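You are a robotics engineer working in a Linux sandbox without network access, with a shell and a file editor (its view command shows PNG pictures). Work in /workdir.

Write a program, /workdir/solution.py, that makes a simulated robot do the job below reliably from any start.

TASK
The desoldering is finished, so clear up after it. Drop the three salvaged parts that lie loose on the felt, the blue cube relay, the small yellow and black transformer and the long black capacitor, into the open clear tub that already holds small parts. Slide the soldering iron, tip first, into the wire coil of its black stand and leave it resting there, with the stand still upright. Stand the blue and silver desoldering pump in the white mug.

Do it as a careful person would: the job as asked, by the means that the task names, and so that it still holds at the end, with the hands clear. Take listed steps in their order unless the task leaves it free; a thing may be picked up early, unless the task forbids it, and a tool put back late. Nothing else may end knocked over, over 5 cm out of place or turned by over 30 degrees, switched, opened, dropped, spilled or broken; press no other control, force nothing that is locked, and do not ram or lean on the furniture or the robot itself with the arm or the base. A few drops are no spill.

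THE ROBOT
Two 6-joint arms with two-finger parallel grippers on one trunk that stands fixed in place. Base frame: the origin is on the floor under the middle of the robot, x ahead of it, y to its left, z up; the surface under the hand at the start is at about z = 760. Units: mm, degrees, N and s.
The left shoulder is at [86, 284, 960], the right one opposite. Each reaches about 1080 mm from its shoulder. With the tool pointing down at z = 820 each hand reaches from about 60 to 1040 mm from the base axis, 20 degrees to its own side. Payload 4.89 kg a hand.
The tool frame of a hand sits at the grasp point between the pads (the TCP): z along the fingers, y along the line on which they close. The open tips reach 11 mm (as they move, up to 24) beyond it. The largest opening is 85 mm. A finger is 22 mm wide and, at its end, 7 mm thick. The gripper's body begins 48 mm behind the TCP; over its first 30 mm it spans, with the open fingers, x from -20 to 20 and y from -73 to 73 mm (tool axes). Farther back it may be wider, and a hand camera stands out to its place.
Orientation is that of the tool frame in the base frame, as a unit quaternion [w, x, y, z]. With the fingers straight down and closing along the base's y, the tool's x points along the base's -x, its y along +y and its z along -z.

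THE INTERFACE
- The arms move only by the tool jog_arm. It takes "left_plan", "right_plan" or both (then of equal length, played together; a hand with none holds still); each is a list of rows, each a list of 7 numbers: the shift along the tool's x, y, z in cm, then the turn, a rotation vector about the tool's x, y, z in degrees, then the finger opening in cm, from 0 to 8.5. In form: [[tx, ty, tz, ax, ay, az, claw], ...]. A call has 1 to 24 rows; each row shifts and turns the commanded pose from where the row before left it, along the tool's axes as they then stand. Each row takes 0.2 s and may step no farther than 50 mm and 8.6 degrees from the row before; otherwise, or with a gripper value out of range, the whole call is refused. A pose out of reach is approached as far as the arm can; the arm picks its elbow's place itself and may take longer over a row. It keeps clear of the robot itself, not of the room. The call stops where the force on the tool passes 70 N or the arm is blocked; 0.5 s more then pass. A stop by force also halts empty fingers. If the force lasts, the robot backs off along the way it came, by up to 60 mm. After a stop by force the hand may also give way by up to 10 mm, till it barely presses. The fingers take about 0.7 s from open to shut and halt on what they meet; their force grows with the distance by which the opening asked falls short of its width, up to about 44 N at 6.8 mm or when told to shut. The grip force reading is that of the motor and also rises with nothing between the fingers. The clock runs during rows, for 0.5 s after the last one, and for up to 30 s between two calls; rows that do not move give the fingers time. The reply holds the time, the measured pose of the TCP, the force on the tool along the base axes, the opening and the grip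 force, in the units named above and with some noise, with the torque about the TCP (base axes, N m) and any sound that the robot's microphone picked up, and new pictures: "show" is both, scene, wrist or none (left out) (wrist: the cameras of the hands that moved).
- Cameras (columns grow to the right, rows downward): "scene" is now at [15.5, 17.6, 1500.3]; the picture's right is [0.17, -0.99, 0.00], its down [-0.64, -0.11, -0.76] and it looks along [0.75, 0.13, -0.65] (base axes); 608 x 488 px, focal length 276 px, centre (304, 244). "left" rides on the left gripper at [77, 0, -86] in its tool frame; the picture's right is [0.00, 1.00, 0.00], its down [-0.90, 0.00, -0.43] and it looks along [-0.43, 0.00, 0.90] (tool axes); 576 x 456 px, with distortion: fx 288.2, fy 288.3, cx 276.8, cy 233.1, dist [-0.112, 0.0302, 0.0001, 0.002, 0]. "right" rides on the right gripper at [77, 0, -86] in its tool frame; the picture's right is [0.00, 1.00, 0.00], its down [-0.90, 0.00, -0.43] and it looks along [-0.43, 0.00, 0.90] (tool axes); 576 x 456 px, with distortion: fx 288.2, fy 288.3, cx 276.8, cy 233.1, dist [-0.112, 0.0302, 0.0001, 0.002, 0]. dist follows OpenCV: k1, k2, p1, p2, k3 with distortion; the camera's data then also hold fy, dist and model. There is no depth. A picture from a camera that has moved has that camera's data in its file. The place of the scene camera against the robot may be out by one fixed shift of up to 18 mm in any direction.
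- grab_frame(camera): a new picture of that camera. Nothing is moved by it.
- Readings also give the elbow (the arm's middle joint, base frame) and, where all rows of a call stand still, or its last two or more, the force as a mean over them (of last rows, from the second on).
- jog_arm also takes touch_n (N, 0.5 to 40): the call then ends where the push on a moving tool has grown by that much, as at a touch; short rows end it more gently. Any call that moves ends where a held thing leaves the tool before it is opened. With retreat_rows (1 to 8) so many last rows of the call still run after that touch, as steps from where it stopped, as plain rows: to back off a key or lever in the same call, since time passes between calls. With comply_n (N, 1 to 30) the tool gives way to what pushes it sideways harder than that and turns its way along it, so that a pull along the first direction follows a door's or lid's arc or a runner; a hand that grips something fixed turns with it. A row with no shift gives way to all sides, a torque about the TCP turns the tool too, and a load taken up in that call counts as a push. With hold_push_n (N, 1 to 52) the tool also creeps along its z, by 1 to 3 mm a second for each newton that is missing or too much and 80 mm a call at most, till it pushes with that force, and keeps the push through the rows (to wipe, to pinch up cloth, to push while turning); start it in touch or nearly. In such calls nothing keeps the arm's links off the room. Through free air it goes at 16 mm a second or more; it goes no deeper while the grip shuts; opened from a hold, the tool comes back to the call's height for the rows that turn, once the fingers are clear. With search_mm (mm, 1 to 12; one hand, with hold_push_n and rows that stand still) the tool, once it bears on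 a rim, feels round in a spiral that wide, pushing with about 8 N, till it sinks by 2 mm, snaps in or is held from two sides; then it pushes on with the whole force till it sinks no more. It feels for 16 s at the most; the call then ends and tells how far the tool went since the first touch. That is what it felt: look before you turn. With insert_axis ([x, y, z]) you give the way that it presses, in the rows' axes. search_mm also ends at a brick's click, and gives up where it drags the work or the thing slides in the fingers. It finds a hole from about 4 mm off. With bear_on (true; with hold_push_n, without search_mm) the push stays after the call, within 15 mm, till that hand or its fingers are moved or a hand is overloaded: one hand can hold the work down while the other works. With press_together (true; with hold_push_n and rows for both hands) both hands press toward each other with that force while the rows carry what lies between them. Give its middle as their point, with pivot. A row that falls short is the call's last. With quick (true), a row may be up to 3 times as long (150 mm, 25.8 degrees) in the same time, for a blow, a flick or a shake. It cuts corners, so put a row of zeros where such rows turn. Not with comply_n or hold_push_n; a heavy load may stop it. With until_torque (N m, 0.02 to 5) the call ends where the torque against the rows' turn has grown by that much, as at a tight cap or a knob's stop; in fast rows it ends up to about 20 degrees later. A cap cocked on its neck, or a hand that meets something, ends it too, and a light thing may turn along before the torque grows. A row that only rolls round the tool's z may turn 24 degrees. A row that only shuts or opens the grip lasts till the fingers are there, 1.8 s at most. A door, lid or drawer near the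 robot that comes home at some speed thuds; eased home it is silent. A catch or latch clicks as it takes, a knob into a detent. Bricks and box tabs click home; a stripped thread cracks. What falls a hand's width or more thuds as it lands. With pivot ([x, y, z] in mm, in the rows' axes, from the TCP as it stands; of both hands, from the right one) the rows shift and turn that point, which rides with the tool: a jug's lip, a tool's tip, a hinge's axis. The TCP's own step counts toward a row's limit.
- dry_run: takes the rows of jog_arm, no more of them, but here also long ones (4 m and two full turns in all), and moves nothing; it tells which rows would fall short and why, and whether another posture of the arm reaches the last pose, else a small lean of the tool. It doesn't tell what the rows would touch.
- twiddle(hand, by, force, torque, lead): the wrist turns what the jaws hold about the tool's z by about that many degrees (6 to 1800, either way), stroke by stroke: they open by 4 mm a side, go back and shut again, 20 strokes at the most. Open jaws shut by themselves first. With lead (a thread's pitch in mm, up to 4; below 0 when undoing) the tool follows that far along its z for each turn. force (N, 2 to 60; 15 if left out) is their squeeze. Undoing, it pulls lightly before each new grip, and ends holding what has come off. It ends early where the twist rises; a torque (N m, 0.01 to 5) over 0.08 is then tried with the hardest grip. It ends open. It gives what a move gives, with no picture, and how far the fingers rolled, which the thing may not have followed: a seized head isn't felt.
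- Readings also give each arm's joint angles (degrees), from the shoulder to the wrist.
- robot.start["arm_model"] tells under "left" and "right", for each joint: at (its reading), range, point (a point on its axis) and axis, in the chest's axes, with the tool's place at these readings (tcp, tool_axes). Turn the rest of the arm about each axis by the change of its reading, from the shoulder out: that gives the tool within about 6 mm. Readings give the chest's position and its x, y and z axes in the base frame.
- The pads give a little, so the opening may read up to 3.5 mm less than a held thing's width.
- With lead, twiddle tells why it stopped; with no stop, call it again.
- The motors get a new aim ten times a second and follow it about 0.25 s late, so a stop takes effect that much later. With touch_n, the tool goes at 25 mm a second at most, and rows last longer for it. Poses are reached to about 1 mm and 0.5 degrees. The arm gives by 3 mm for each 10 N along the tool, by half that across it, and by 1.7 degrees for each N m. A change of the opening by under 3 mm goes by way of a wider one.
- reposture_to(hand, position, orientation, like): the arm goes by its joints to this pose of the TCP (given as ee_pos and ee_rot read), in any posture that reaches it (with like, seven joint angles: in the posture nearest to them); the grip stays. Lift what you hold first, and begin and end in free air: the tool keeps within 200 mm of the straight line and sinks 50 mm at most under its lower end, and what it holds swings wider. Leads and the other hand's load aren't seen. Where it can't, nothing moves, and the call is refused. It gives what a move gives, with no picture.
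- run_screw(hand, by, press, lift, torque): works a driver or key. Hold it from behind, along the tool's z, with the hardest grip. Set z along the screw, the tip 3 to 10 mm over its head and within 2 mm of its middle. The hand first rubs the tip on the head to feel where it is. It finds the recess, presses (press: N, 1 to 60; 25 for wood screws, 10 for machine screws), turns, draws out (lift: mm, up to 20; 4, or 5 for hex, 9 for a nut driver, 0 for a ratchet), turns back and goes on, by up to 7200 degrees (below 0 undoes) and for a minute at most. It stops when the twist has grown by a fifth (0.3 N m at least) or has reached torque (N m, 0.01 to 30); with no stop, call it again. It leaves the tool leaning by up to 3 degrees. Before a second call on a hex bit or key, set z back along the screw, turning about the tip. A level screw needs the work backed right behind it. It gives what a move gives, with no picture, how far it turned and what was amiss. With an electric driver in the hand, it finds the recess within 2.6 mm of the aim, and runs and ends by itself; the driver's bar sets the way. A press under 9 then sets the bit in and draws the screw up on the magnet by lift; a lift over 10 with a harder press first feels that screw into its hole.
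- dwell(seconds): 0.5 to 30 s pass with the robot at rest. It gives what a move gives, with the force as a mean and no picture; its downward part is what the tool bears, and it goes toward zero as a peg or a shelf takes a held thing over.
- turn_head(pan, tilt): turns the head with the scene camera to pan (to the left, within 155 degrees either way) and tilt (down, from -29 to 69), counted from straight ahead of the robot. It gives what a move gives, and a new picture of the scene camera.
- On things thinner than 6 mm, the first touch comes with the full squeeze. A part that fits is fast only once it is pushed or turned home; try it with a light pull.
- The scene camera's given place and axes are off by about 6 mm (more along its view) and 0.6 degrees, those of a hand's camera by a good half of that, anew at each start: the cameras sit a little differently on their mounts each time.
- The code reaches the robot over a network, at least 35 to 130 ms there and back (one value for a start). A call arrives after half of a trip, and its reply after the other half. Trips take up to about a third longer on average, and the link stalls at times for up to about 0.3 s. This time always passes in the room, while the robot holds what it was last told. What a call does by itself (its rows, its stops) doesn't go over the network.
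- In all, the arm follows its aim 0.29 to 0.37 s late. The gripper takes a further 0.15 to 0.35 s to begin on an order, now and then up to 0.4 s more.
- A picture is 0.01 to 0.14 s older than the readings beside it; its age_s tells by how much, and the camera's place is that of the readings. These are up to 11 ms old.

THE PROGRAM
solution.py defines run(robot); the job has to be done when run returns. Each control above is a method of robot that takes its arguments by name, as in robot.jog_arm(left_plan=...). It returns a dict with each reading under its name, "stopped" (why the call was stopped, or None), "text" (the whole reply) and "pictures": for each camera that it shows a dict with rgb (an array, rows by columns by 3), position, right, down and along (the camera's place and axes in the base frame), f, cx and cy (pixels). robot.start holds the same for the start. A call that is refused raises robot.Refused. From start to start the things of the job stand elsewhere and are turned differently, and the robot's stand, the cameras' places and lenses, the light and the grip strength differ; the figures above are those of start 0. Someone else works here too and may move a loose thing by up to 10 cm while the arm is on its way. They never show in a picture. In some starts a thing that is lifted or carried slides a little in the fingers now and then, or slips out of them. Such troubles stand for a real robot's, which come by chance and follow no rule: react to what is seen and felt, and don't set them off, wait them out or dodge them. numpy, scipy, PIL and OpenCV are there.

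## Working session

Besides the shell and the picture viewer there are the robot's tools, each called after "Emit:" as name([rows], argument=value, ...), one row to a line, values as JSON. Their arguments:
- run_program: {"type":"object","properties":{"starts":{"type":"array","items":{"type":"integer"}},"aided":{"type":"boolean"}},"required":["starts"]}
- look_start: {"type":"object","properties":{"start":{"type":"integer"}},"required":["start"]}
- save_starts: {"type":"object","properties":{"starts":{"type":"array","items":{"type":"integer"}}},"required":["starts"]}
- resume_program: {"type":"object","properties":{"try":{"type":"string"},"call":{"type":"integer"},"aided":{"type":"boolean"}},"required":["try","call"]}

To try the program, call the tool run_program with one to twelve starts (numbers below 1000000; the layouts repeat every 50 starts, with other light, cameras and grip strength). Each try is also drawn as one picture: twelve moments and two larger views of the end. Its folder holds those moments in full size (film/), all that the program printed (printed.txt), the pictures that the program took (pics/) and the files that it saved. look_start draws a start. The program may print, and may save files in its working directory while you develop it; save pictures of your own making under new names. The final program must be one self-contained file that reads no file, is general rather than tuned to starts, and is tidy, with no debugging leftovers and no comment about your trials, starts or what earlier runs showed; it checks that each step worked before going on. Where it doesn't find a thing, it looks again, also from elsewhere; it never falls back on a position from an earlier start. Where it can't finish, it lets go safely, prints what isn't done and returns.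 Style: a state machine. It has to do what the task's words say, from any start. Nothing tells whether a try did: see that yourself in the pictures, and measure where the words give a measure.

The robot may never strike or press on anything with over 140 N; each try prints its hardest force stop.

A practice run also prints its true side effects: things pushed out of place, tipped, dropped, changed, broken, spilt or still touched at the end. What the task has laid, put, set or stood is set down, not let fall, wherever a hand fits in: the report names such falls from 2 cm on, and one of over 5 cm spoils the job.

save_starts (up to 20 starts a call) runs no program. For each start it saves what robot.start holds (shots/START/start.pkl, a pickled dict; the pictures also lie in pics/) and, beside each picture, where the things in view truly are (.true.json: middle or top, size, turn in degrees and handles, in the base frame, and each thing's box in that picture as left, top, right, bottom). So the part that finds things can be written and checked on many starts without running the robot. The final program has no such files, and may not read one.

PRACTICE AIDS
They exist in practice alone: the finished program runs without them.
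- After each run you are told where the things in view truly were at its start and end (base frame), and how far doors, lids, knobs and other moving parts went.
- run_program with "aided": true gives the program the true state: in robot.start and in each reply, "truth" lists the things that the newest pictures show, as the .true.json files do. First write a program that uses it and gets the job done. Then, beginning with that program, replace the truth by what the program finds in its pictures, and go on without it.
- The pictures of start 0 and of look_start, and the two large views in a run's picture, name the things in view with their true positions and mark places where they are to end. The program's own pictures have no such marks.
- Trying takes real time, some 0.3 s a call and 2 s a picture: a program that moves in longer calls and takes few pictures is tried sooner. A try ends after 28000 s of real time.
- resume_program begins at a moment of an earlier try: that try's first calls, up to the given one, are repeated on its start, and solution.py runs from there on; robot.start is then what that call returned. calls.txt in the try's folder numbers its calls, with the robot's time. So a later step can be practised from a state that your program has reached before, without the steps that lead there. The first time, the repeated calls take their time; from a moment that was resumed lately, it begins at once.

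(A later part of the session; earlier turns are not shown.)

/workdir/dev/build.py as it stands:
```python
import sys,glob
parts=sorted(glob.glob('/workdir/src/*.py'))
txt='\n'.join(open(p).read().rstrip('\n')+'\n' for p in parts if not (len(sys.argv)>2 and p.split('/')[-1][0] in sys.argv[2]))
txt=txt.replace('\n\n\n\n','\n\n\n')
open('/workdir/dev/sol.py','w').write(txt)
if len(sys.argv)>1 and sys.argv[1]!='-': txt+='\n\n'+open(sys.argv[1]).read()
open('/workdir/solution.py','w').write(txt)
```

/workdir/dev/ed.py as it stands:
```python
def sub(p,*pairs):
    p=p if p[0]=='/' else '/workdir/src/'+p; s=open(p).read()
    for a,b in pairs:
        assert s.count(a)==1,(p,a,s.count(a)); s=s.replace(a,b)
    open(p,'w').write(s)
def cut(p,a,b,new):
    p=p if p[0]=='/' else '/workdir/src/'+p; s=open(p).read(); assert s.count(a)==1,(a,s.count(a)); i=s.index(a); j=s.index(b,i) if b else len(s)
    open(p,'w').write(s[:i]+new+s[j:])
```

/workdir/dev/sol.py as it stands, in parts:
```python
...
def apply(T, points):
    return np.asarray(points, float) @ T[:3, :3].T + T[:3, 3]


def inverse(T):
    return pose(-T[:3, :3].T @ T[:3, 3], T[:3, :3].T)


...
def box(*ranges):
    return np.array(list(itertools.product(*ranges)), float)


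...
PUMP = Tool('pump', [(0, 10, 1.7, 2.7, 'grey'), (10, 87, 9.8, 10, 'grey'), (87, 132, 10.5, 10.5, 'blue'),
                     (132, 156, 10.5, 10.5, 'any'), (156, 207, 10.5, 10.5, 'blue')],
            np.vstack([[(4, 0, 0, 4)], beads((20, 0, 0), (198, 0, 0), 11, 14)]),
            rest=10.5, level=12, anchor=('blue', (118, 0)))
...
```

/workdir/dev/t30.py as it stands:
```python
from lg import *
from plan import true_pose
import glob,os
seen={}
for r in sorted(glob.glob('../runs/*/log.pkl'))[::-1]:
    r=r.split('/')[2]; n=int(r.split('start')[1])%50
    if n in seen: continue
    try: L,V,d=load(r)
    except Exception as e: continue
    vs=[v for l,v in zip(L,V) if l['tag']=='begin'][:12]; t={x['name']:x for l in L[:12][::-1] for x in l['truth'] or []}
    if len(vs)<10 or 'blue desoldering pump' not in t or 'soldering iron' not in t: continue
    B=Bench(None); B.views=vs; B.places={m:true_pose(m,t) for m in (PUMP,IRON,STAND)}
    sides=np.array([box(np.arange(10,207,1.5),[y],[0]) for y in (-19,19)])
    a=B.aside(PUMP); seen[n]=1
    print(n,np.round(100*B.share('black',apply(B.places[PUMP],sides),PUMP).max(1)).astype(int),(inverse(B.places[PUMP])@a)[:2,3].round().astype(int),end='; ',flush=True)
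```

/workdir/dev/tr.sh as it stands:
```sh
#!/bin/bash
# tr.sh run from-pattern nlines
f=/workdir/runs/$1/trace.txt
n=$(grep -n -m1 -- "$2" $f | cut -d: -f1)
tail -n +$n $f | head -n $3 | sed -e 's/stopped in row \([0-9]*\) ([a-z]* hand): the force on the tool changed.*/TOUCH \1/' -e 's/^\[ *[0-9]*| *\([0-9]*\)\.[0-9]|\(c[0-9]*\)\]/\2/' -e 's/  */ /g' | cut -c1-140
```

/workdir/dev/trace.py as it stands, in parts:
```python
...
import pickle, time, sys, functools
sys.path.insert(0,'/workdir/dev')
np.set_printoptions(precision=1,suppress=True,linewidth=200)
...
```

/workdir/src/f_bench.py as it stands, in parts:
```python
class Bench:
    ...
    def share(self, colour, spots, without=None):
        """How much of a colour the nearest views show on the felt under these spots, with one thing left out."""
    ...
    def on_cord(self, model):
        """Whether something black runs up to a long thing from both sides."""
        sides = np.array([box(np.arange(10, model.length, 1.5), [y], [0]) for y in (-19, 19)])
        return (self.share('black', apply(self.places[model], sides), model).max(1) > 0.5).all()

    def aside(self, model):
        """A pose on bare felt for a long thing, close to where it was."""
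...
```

View /workdir/view/a.png

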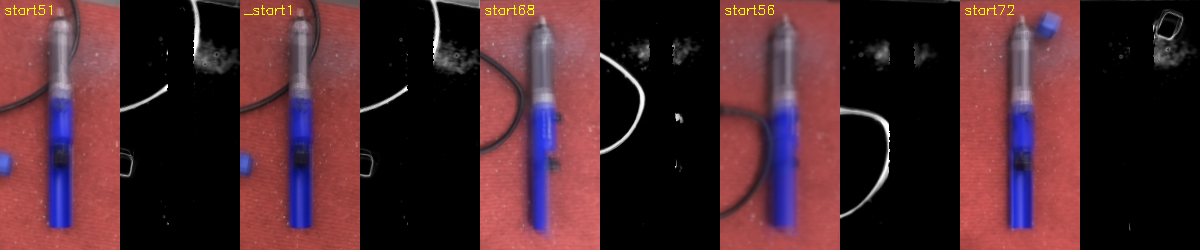

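```bash
cd /workdir; python - <<'E'
import sys; sys.path.insert(0,'/workdir/dev')
from ed import *
sub('f_bench.py',('''        sides = np.array([box(np.arange(10, model.length, 1.5), [y], [0]) for y in (-19, 19)])
        return (self.share('black', apply(self.places[model], sides), model).max(1) > 0.5).all()''',
'''        sides = np.array([box(np.arange(10, model.length), side * np.arange(17, 23), [0]) for side in (1, -1)])
        return ((self.share('black', apply(self.places[model], sides), model) > 0.8).sum(1) >= 10).all()'''))
sub('/workdir/dev/t30.py',("sides=np.array([box(np.arange(10,207,1.5),[y],[0]) for y in (-19,19)])","sides=np.array([box(np.arange(10,207),s*np.arange(17,23),[0]) for s in (1,-1)])"),
("np.round(100*B.share('black',apply(B.places[PUMP],sides),PUMP).max(1)).astype(int),(inverse(B.places[PUMP])@a)[:2,3].round().astype(int)","(B.share('black',apply(B.places[PUMP],sides),PUMP)>.8).sum(1)"),("a=B.aside(PUMP); ",""))
E
python dev/build.py; cd dev; python t30.py; cd ..; : > dev/hook.py; python dev/build.py dev/trace.py
```

```text
20 [0 0]; 18 [  2 101]; 6 [ 0 47]; 1 [20 16]; 19 [0 0]; 7 [0 0]; 5 [0 0]; 4 [0 0]; 24 [0 0]; 26 [0 0]; 25 [0 0]; 23 [0 0]; 22 [0 0]; 17 [0 0]; 16 [0 0]; 15 [0 0]; 21 [0 0]; 11 [0 0]; 27 [0 0]; 9 [0 0]; 14 [0 0]; 10 [0 0]; 28 [0 0]; 12 [0 0]; 8 [ 0 54]; 29 [0 0]; 3 [0 0]; 13 [0 0]; 0 [0 0]; 2 [0 0]; 
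```

```bash
cd /workdir; sed -i 's/> 0.8).sum(1) >= 10).all()/> 0.8).sum(1) > 5).all()/' src/f_bench.py; python dev/build.py dev/trace.py
```

```text
(no output)
```

Emit:
run_program(starts=[101,174,169,77,62,63], aided=true)

```text
start 101: the program ran to its end; ended at 2000 s after 664 calls; force stops 4, the hardest at 76 N; side effects: chip of solder was pushed out of place; chip of solder was pushed out of place; slug was pushed out of place; slug was pushed out of place; mug was pushed out of place; slug was pushed out of place; picture: runs/043_start101/film.png
truly, at the start (base frame, mm): small yellow transformer middle [780.0, -80.0, 768.0], turned 90.0 degrees; clear parts tub middle [657.0, -217.0, 788.0], turned 163.0 degrees; blue relay middle [770.0, 71.0, 767.0], turned 178.0 degrees; long black capacitor middle [880.0, -70.0, 766.0], turned 90.0 degrees; soldering iron middle [912.0, 220.0, 771.0], turned -69.0 degrees; iron stand coil top [654.0, 127.0, 803.0], turned 63.0 degrees; blue desoldering pump middle [821.0, 23.0, 773.0], turned -170.0 degrees; mug middle [564.0, -34.0, 807.0], turned -5.0 degrees; soldering iron stand middle [651.0, 142.0, 818.0], turned 63.0 degrees; lid middle [515.0, -180.0, 812.0], turned 90.0 degrees; lidded spare tub middle [515.0, -180.0, 787.0], turned 90.0 degrees; black speaker cabinet middle [739.0, -427.0, 945.0], turned 90.0 degrees; pale yellow disc capacitor middle [635.0, -215.0, 776.0], turned -177.0 degrees; sponge middle [510.0, -400.0, 776.0]; dark grey inductor middle [635.0, -214.0, 769.0], turned 163.0 degrees; red film capacitor middle [633.0, -198.0, 767.0], turned -127.0 degrees
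truly, at the end (base frame, mm): small yellow transformer middle [647.0, -202.0, 775.0], turned -69.0 degrees; clear parts tub middle [657.0, -217.0, 788.0], turned 163.0 degrees; blue relay middle [668.0, -215.0, 771.0], turned 47.0 degrees; long black capacitor middle [643.0, -234.0, 777.0], turned 136.0 degrees; soldering iron middle [362.0, 429.0, 1103.0], turned 76.0 degrees; iron stand coil top [481.0, 87.0, 810.0], turned -114.0 degrees; blue desoldering pump middle [402.0, -165.0, 771.0], turned -132.0 degrees; mug middle [382.0, 23.0, 808.0], turned -47.0 degrees; soldering iron stand middle [484.0, 72.0, 825.0], turned -114.0 degrees; soldering iron cord middle [510.0, 405.0, 995.0]; lid middle [270.0, -695.0, 970.0], turned 120.0 degrees; black relay middle [362.0, 327.0, 771.0], turned 90.0 degrees; green power supply board middle [350.0, 300.0, 769.0], turned 90.0 degrees; sponge middle [510.0, -400.0, 776.0]; cross screwdriver middle [480.0, 510.0, 775.0], turned 92.0 degrees; solder wire reel middle [559.0, 407.0, 774.0], turned 54.0 degrees
truly, parts that move: brass wool slides from 0 (shut) to 14 (open) mm: -0 at the start, -0 to -0 on the way, -0 at the end; desoldering pump plunger slides from 0 (shut) to 48 (open) mm: 45 at the start, 45 to 45 on the way, 45 at the end; soldering iron heat dial turns from 0 (shut) to 250 (open) degrees: 150 at the start, 150 to 171.1 on the way, 171.1 at the end; desoldering pump release button slides from 0 (shut) to 3 (open) mm: -0 at the start, -0 to -0 on the way, -0 at the end; tweezers leg turns from 0 (shut) to 5 (open) degrees: -0 at the start, -0 to -0 on the way, -0 at the end
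approach: stopped in row 14 (left hand): the force on the tool passed its limit at 76 N (the readings are from after the stop); the commanded pose is now the measured one
approach: stopped in row 10 (left hand): the force on the tool passed its limit at 76 N (the readings are from after the stop); the commanded pose is now the measured one
approach: stopped in row 17 (left hand): the force on the tool passed its limit at 73 N (the readings are from after the stop); the commanded pose is now the measured one
grasp: the fingers met something on the way to the pump
align: the pump is not in line with the mug
carry: the pump is not in the hand
approach: stopped in row 10 (left hand): the force on the tool passed its limit at 76 N (the readings are from after the stop); the commanded pose is now the measured one
relocate: the iron was not found
relocate: the iron was not found
relocate: the iron was not found
relocate: the iron was not found
relocate: the iron was not found
relocate: the iron was not found
relocate: the iron was not found
Not done: the soldering iron into its stand
Not done: the desoldering pump into the mug

start 174: the program ran to its end; ended at 456 s after 192 calls; force stops 0; side effects: none; picture: runs/043_start174/film.png
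truly, at the start (base frame, mm): small yellow transformer middle [570.0, 180.0, 768.0], turned -90.0 degrees; clear parts tub middle [689.0, 287.0, 788.0], turned -56.0 degrees; blue relay middle [664.0, 136.0, 767.0], turned 44.0 degrees; long black capacitor middle [470.0, 170.0, 766.0], turned -90.0 degrees; soldering iron middle [535.0, -255.0, 771.0], turned -94.0 degrees; iron stand coil top [696.0, -27.0, 803.0], turned -117.0 degrees; blue desoldering pump middle [529.0, 71.0, 770.0], turned -1.0 degrees; mug middle [871.0, 132.0, 807.0], turned -124.0 degrees; soldering iron stand middle [699.0, -42.0, 818.0], turned -117.0 degrees; black speaker cabinet middle [611.0, 528.0, 945.0], turned -90.0 degrees; rosin lump middle [568.0, 300.0, 764.0], turned -90.0 degrees; small black capacitor middle [668.0, 283.0, 769.0], turned -61.0 degrees; black transistor middle [674.0, 310.0, 766.0], turned -6.0 degrees; black capacitor middle [690.0, 316.0, 770.0], turned 69.0 degrees; pale yellow disc capacitor middle [705.0, 272.0, 776.0], turned -37.0 degrees; dark purple capacitor middle [697.0, 290.0, 770.0], turned -7.0 degrees
truly, at the end (base frame, mm): small yellow transformer middle [673.0, 299.0, 774.0], turned -103.0 degrees; clear parts tub middle [690.0, 287.0, 788.0], turned -56.0 degrees; blue relay middle [717.0, 295.0, 771.0], turned 78.0 degrees; long black capacitor middle [683.0, 281.0, 770.0], turned -15.0 degrees; soldering iron middle [763.0, -61.0, 894.0], turned -26.0 degrees; iron stand coil top [696.0, -27.0, 803.0], turned -117.0 degrees; blue desoldering pump middle [896.0, 166.0, 856.0], turned 46.0 degrees; mug middle [871.0, 132.0, 807.0], turned -124.0 degrees; soldering iron stand middle [699.0, -42.0, 818.0], turned -117.0 degrees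; black speaker cabinet middle [611.0, 528.0, 945.0], turned -90.0 degrees; penlight battery middle [450.0, -470.0, 767.0], turned -90.0 degrees; penlight battery middle [490.0, -470.0, 767.0], turned -82.0 degrees
truly, parts that move: desoldering pump release button slides from 0 (shut) to 3 (open) mm: -0 at the start, -0 to -0 on the way, -0 at the end; desoldering pump plunger slides from 0 (shut) to 48 (open) mm: 45 at the start, 45 to 45 on the way, 45 at the end; soldering iron heat dial turns from 0 (shut) to 250 (open) degrees: 150 at the start, 150 to 150 on the way, 150 at the end; brass wool slides from 0 (shut) to 14 (open) mm: -0 at the start, -0 to -0 on the way, -0 at the end; tweezers leg turns from 0 (shut) to 5 (open) degrees: -0 at the start, -0 to -0 on the way, -0 at the end; left bench drawer slides from 0 (shut) to 320 (open) mm: 92 at the start, 92 to 92 on the way, 92 at the end

start 169: the program ran to its end; ended at 516 s after 216 calls; force stops 0; side effects: none; picture: runs/043_start169/film.png
truly, at the start (base frame, mm): small yellow transformer middle [620.0, 230.0, 768.0], turned -90.0 degrees; clear parts tub middle [749.0, 347.0, 788.0], turned 154.0 degrees; blue relay middle [461.0, 116.0, 767.0], turned 25.0 degrees; long black capacitor middle [520.0, 220.0, 766.0], turned -90.0 degrees; soldering iron middle [663.0, -225.0, 771.0], turned -84.0 degrees; iron stand coil top [746.0, 23.0, 803.0], turned -117.0 degrees; blue desoldering pump middle [579.0, 121.0, 770.0], turned -1.0 degrees; mug middle [933.0, 169.0, 807.0], turned -164.0 degrees; soldering iron stand middle [749.0, 8.0, 818.0], turned -117.0 degrees; black speaker cabinet middle [661.0, 578.0, 945.0], turned -90.0 degrees; rosin lump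 middle [618.0, 350.0, 764.0], turned -90.0 degrees; pale yellow disc capacitor middle [728.0, 352.0, 776.0], turned 173.0 degrees; dark purple capacitor middle [744.0, 340.0, 770.0], turned -157.0 degrees; small black capacitor middle [765.0, 361.0, 769.0], turned 149.0 degrees; black capacitor middle [763.0, 322.0, 770.0], turned -81.0 degrees; small yellow capacitor middle [775.0, 358.0, 766.0], turned 161.0 degrees
truly, at the end (base frame, mm): small yellow transformer middle [749.0, 371.0, 773.0], turned -174.0 degrees; clear parts tub middle [748.0, 346.0, 788.0], turned 153.0 degrees; blue relay middle [756.0, 350.0, 771.0], turned -79.0 degrees; long black capacitor middle [746.0, 358.0, 785.0], turned 149.0 degrees; soldering iron middle [812.0, -9.0, 894.0], turned -26.0 degrees; iron stand coil top [744.0, 24.0, 803.0], turned -116.0 degrees; blue desoldering pump middle [969.0, 188.0, 856.0], turned 39.0 degrees; mug middle [933.0, 169.0, 807.0], turned -164.0 degrees; soldering iron stand middle [748.0, 9.0, 818.0], turned -116.0 degrees; black speaker cabinet middle [661.0, 578.0, 945.0], turned -90.0 degrees; penlight battery middle [515.0, -423.0, 767.0], turned -107.0 degrees
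truly, parts that move: desoldering pump release button slides from 0 (shut) to 3 (open) mm: -0 at the start, -0 to -0 on the way, -0 at the end; desoldering pump plunger slides from 0 (shut) to 48 (open) mm: 45 at the start, 45 to 45 on the way, 45 at the end; brass wool slides from 0 (shut) to 14 (open) mm: -0 at the start, -0 to -0 on the way, -0 at the end; soldering iron heat dial turns from 0 (shut) to 250 (open) degrees: 150 at the start, 150 to 150 on the way, 150 at the end; tweezers leg turns from 0 (shut) to 5 (open) degrees: -0 at the start, -0 to -0 on the way, -0 at the end; left bench drawer slides from 0 (shut) to 320 (open) mm: 92 at the start, 92 to 92 on the way, 92 at the end
grasp: the iron did not come up

start 77: the program ran to its end; ended at 449 s after 193 calls; force stops 0; side effects: none; picture: runs/043_start77/film.png
truly, at the start (base frame, mm): small yellow transformer middle [620.0, 230.0, 768.0], turned -90.0 degrees; clear parts tub middle [743.0, 316.0, 788.0], turned -62.0 degrees; blue relay middle [581.0, 267.0, 767.0], turned -119.0 degrees; long black capacitor middle [520.0, 220.0, 766.0], turned -90.0 degrees; soldering iron middle [516.0, -52.0, 771.0], turned -119.0 degrees; iron stand coil top [746.0, 23.0, 803.0], turned -117.0 degrees; blue desoldering pump middle [579.0, 121.0, 770.0], turned -1.0 degrees; mug middle [932.0, 152.0, 807.0], turned 110.0 degrees; soldering iron stand middle [749.0, 8.0, 818.0], turned -117.0 degrees; soldering iron heat dial middle [489.0, -102.0, 780.0], turned to 150.0 degrees (shut 0.0, open 250.0); black speaker cabinet middle [661.0, 577.0, 945.0], turned -90.0 degrees; desoldering pump release button middle [574.0, 121.0, 784.0], slid to -0.0 (shut 0.0, open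 3.0); rosin lump middle [618.0, 350.0, 764.0], turned -90.0 degrees; desoldering pump plunger middle [615.0, 120.0, 774.0], slid to 45.0 (shut 0.0, open 48.0)
truly, at the end (base frame, mm): small yellow transformer middle [769.0, 332.0, 787.0], turned -144.0 degrees; clear parts tub middle [743.0, 316.0, 788.0], turned -62.0 degrees; blue relay middle [762.0, 329.0, 774.0], turned -78.0 degrees; long black capacitor middle [731.0, 320.0, 772.0], turned -9.0 degrees; soldering iron middle [813.0, -12.0, 894.0], turned -28.0 degrees; iron stand coil top [746.0, 23.0, 803.0], turned -117.0 degrees; blue desoldering pump middle [958.0, 148.0, 856.0], turned 30.0 degrees; mug middle [932.0, 152.0, 807.0], turned 110.0 degrees; soldering iron stand middle [749.0, 8.0, 818.0], turned -117.0 degrees; black speaker cabinet middle [661.0, 577.0, 945.0], turned -90.0 degrees; penlight battery middle [500.0, -420.0, 767.0], turned -90.0 degrees; penlight battery middle [540.0, -420.0, 767.0], turned -82.0 degrees
truly, parts that move: soldering iron heat dial turns from 0 (shut) to 250 (open) degrees: 150 at the start, 150 to 150 on the way, 150 at the end; desoldering pump release button slides from 0 (shut) to 3 (open) mm: -0 at the start, -0 to -0 on the way, -0 at the end; desoldering pump plunger slides from 0 (shut) to 48 (open) mm: 45 at the start, 45 to 45 on the way, 45 at the end; brass wool slides from 0 (shut) to 14 (open) mm: -0 at the start, -0 to -0 on the way, -0 at the end; tweezers leg turns from 0 (shut) to 5 (open) degrees: -0 at the start, -0 to -0 on the way, -0 at the end

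start 62: the program ran to its end; ended at 484 s after 198 calls; force stops 0; side effects: none; picture: runs/043_start62/film.png
truly, at the start (base frame, mm): small yellow transformer middle [620.0, 180.0, 768.0], turned -90.0 degrees; clear parts tub middle [755.0, 297.0, 788.0], turned -160.0 degrees; blue relay middle [735.0, 95.0, 767.0], turned -59.0 degrees; long black capacitor middle [520.0, 170.0, 766.0], turned -90.0 degrees; soldering iron middle [595.0, -316.0, 771.0], turned 10.0 degrees; iron stand coil top [746.0, -27.0, 803.0], turned -117.0 degrees; blue desoldering pump middle [579.0, 71.0, 770.0], turned -1.0 degrees; mug middle [840.0, 174.0, 807.0], turned -1.0 degrees; soldering iron stand middle [749.0, -42.0, 818.0], turned -117.0 degrees; black speaker cabinet middle [661.0, 527.0, 945.0], turned -90.0 degrees; soldering iron heat dial middle [651.0, -306.0, 780.0], turned to 150.0 degrees (shut 0.0, open 250.0); rosin lump middle [618.0, 300.0, 764.0], turned -90.0 degrees; brass wool middle [765.0, -200.0, 781.0], slid to -0.0 (shut 0.0, open 14.0); brass wool tip cleaner middle [765.0, -200.0, 775.0], turned -90.0 degrees; soldering iron cord middle [652.0, -379.0, 766.0]; pale yellow disc capacitor middle [737.0, 285.0, 776.0], turned -141.0 degrees
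truly, at the end (base frame, mm): small yellow transformer middle [753.0, 323.0, 771.0], turned -87.0 degrees; clear parts tub middle [757.0, 297.0, 788.0], turned -161.0 degrees; blue relay middle [770.0, 308.0, 774.0], turned -58.0 degrees; long black capacitor middle [752.0, 298.0, 781.0], turned 8.0 degrees; soldering iron middle [813.0, -62.0, 894.0], turned -27.0 degrees; iron stand coil top [746.0, -27.0, 803.0], turned -117.0 degrees; blue desoldering pump middle [829.0, 197.0, 856.0], turned 75.0 degrees; mug middle [840.0, 174.0, 807.0], turned -1.0 degrees; soldering iron stand middle [749.0, -42.0, 818.0], turned -117.0 degrees; black speaker cabinet middle [661.0, 527.0, 945.0], turned -90.0 degrees; penlight battery middle [500.0, -470.0, 767.0], turned -90.0 degrees
truly, parts that move: soldering iron heat dial turns from 0 (shut) to 250 (open) degrees: 150 at the start, 150 to 150 on the way, 150 at the end; brass wool slides from 0 (shut) to 14 (open) mm: -0 at the start, -0 to -0 on the way, -0 at the end; desoldering pump release button slides from 0 (shut) to 3 (open) mm: -0 at the start, -0 to -0 on the way, -0 at the end; desoldering pump plunger slides from 0 (shut) to 48 (open) mm: 45 at the start, 45 to 45 on the way, 45 at the end; tweezers leg turns from 0 (shut) to 5 (open) degrees: -0 at the start, -0 to -0 on the way, -0 at the end; left bench drawer slides from 0 (shut) to 320 (open) mm: 92 at the start, 92 to 92 on the way, 92 at the end

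start 63: the program ran to its end; ended at 492 s after 221 calls; force stops 0; side effects: none; picture: runs/043_start63/film.png
truly, at the start (base frame, mm): small yellow transformer middle [670.0, 230.0, 768.0], turned -90.0 degrees; clear parts tub middle [762.0, 224.0, 788.0], turned -17.0 degrees; blue relay middle [762.0, 369.0, 767.0], turned 99.0 degrees; long black capacitor middle [570.0, 220.0, 766.0], turned -90.0 degrees; soldering iron middle [658.0, -162.0, 772.0], turned -96.0 degrees; iron stand coil top [796.0, 23.0, 803.0], turned -117.0 degrees; blue desoldering pump middle [629.0, 121.0, 770.0], turned -1.0 degrees; mug middle [934.0, 173.0, 807.0], turned 135.0 degrees; soldering iron stand middle [799.0, 8.0, 818.0], turned -117.0 degrees; black speaker cabinet middle [711.0, 578.0, 945.0], turned -90.0 degrees; rosin lump middle [668.0, 350.0, 764.0], turned -90.0 degrees; desoldering pump release button middle [624.0, 121.0, 784.0], slid to -0.0 (shut 0.0, open 3.0); soldering iron heat dial middle [652.0, -219.0, 783.0], turned to 150.0 degrees (shut 0.0, open 250.0)
truly, at the end (base frame, mm): small yellow transformer middle [750.0, 244.0, 783.0], turned -151.0 degrees; clear parts tub middle [762.0, 224.0, 788.0], turned -17.0 degrees; blue relay middle [755.0, 208.0, 771.0], turned 123.0 degrees; long black capacitor middle [766.0, 220.0, 784.0], turned -48.0 degrees; soldering iron middle [862.0, -13.0, 894.0], turned -28.0 degrees; iron stand coil top [795.0, 22.0, 803.0], turned -118.0 degrees; blue desoldering pump middle [966.0, 174.0, 856.0], turned 46.0 degrees; mug middle [934.0, 173.0, 807.0], turned 135.0 degrees; soldering iron stand middle [798.0, 7.0, 818.0], turned -118.0 degrees; black speaker cabinet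 middle [711.0, 578.0, 945.0], turned -90.0 degrees
truly, parts that move: desoldering pump release button slides from 0 (shut) to 3 (open) mm: -0 at the start, -0 to -0 on the way, -0 at the end; soldering iron heat dial turns from 0 (shut) to 250 (open) degrees: 150 at the start, 150 to 150 on the way, 150 at the end; desoldering pump plunger slides from 0 (shut) to 48 (open) mm: 45 at the start, 45 to 45 on the way, 45 at the end; brass wool slides from 0 (shut) to 14 (open) mm: -0 at the start, -0 to -0 on the way, -0 at the end; left bench drawer slides from 0 (shut) to 320 (open) mm: 92 at the start, 92 to 92 on the way, 92 at the end; tweezers leg turns from 0 (shut) to 5 (open) degrees: -0 at the start, -0 to -0 on the way, -0 at the end
grasp: the pump is not in the hand
```

```bash
cd /workdir/dev; ./tr.sh 043_start101 "OVERLOOK pump" 100 | grep -v "track\|measure_hold\|False" | cut -c1-125
```

```text
c116 OVERLOOK pump
c116 best_grip left [741.3 9.2 788.5] yaw 10 pitch 30 roll 0
c119 gaze left True [-26.9 -10.3 332.1]
c120 find mug 0.00 None
c120 find mug 0.00 None
c120 find tub 0.00 None
c120 find tub 0.00 None
c120 APPROACH pump
c120 best_grip left [741.3 9.2 788.5] yaw 10 pitch 30 roll 0
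c124 find mug 0.00 None
c124 find mug 0.00 None
c124 find stand 0.73 [ 645.2 113.3 -122.2] err [-17.9 -22.6 174.8] tilt 0
c124 find tub 0.00 None
c124 find tub 0.07 [ 729. -102. 0.] err [ 72. 115. -0.] tilt 0
c124 best_grip left [741.6 8.4 788.5] yaw 10 pitch 30 roll 0
c125 GRASP pump
c128 jog left [739.4 8.5 788.5] F [-0.1 -0.1 0.6] w 36.2 
c131 set_claw left 0 -> 21.7
c132 SET_ASIDE pump
c132 SET_DOWN pump
c136 jog left [740.9 -50.7 787.9] F [-0.3 0.2 1. ] w 21.7 TOUCH 14
c139 OVERLOOK iron
c139 best_grip left [912. 224. 787.4] yaw 111 pitch -6 roll 0
c142 gaze left True [-25.6 -11.9 335.3]
c143 find mug 0.00 None
c143 find mug 0.00 None
c143 find stand 0.82 [ 658.2 134.8 -118.9] err [ -4.8 -1.1 178.1] tilt 0
c143 find tub 0.00 None
c143 find tub 0.00 None
c143 APPROACH iron
c143 best_grip left [916.2 212.8 787.4] yaw 111 pitch -6 roll 0
c147 find mug 0.00 None
c147 find mug 0.00 None
c147 find stand 0.00 None
c147 find tub 0.00 None
c147 find tub 0.00 None
c147 best_grip left [915.2 211.8 787.4] yaw 111 pitch -6 roll 0
c148 GRASP iron
c151 jog left [915.4 210.6 787. ] F [ 0.2 0.5 -0.7] w 36.9 
c154 set_claw left 0 -> 18.3
c155 HOIST iron
c157 soar [ 796. 211.1 1199.8] from [915.8 210. 897.8]
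c160 soar [ 536.2 202.8 1140.1] from [535.6 205.4 993.5]
c160 CARRY iron
c162 carry seat [586. 179.6 921. ] z [-7.4 -6.5 -1.5]
c162 ALIGN iron
c164 gaze right True [ -87.5 -209.9 128.4]
c167 LOWER iron
c168 jog left [573.3 188.8 938.6] F [ 0.8 0.3 -1. ] w 18.3 
c175 jog left [577.2 178.3 932.2] F [ 0.6 -0.6 -1.2] w 18.3 
c176 jog left [583.4 174.5 922.2] F [ 0.2 0.2 -0.9] w 18.3 TOUCH 13
c176 touch at [66.3 -0.2 -0.1]
c176 WORK_IN iron
c197 jog left [589.7 172.1 914.4] F [-1.3 -0.2 3.7] w 18.3 
c201 jog left [590.2 173.1 913.5] F [-1.2 -2.5 4. ] w 18.3 
c211 jog left [590.8 170.7 911.6] F [-0.5 -2.5 4.5] w 18.3 
c215 work_in release 66 66 67 67 67 67 67 67 68 69 68 68 68 67 68 69 70 72 74 76 77 77 77 77 77 76 78 78 78 79 80 80 80 80 80
c215 RELEASE iron
c217 VERIFY iron
c219 find stand 0.41 [669.8 136.5 71.3] err [2. 2.9 0.2] tilt 0
c226 gaze left True [ 17.2 25.2 334.2]
c227 MOVED stand [15.8 -1.7] err [-1.2 0.6 -0.9] tilt 0
c227 fit_free iron 0.94 moved [7.3 2.6] elev 50 err [ -2.8 -0.5 -10.7 1.1] tilt 77
c227 resting True
c227 OVERLOOK pump
c227 best_grip left [747.3 -49.9 787.3] yaw 10 pitch 6 roll 0
c228 jog left [ 779.3 36.1 1015.2] F [-3.6 7. -2.8] w 85.2 
c228 gaze left True [-12.5 29.9 331.7]
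c229 find mug 0.67 [545. -33. 0.] err [-0.1 -0.7 -0. ] tilt 0
c229 find tub 0.49 [ 657. -217. 0.] err [ 0. 0. -0.] tilt 0
c229 APPROACH pump
c229 best_grip left [747.3 -49.9 787.3] yaw 10 pitch 6 roll 0
c230 jog left [ 778.7 36.4 1014.5] F [-3.3 9.3 -3.1] w 36.9 
c231 jog left [768.1 46.8 974.5] F [-8. 24.5 -7.1] w 24.6 stopped in row 14 (left hand): the force on the tool passed its lim
c231 !! Trouble('stopped in row 14 (left hand): the force on the tool passed its limit at 76 N (the readings are from after t
c231 RECOVER pump
c232 jog left [767. 55.9 969. ] F [-4.3 13.2 -2.6] w 43.2 n't take that pose from this posture; short by 0.0 mm and 4.0 degre
c232 RELOCATE pump
c233 jog left [765.8 64.7 964.1] F [-7.9 21.5 -5.9] w 82.4 
```

View /workdir/runs/043_start101/film.png

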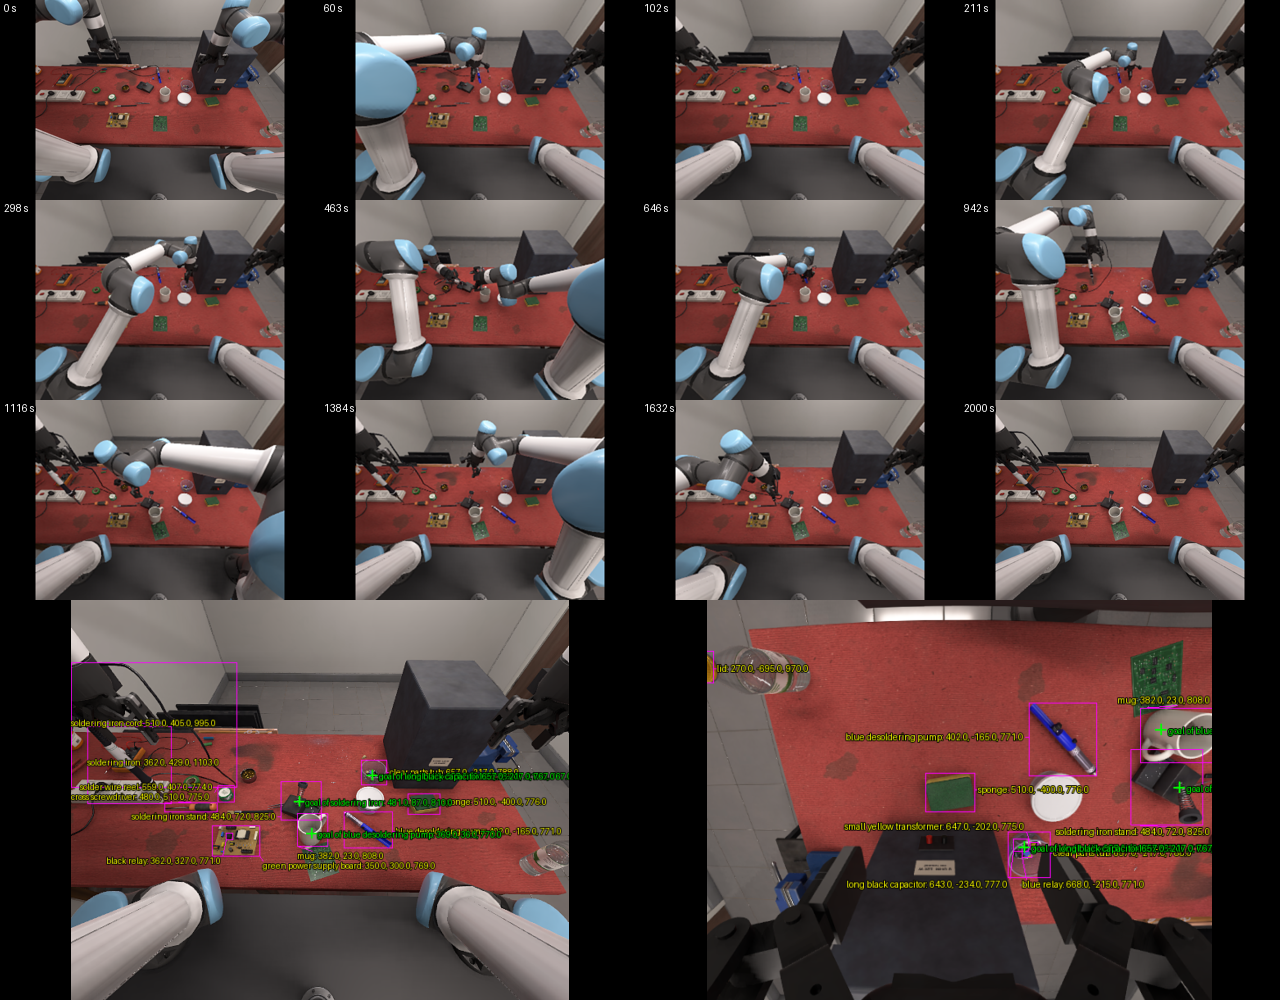

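```bash
cd /workdir && ls && ls src dev runs | head -120 && wc -l src/*.py
```

```text
dev
pics
runs
shots
solution.py
src
start0
view
dev:
__pycache__
_x.py
bat.py
build.py
cam.py
crop.py
ed.py
hm.py
hook.py
hook_cord.py
hook_var.py
kin.py
lg.py
m0.pkl
m1.pkl
m6.pkl
maps.py
mont.py
mv.py
pd.py
plan.py
rows.npy
rows0.npy
rows1.npy
rows6.npy
sh.py
sol.py
sum.sh
survey_run.py
t1.py
t10.py
t11.py
t12.py
t13.py
t14.py
t15.py
t16.py
t17.py
t18.py
t19.py
t2.py
t20.py
t21.py
t22.py
t23.py
t24.py
t25.py
t26.py
t3.py
t30.py
t31.py
t4.py
t5.py
t6.py
t7.py
t8.py
t9.py
tab.py
tr.sh
trace.py
x.sh
x1.py
x2.py
x3.py
x4.py
x5.py
xb.py

runs:
003_start0
004_start0
004_start1
004_start6
005_start0
006_start0
007_start0
008_start0
009_start0
010_start0
011_start0
012_start0
013_start0
013_start1
014_start0
014_start2
015_start0
015_start2
016_start0
017_start1
017_start2
017_start3
017_start6
018_start2
019_start2
020_start2
021_start2
022_start2
023_start2
024_start1
024_start2
024_start3
024_start6
025_start0
025_start13
025_start3
025_start8
026_start12
026_start18
026_start20
026_start28
026_start29
026_start8
027_start12
027_start14
027_start19
027_start28
028_start10
028_start14
028_start19
  127 src/a_base.py
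  156 src/b_arm.py
  147 src/c_view.py
  340 src/d_things.py
  212 src/e_robot.py
  144 src/f_bench.py
  135 src/g_chores.py
  389 src/h_job.py
 1650 total
```

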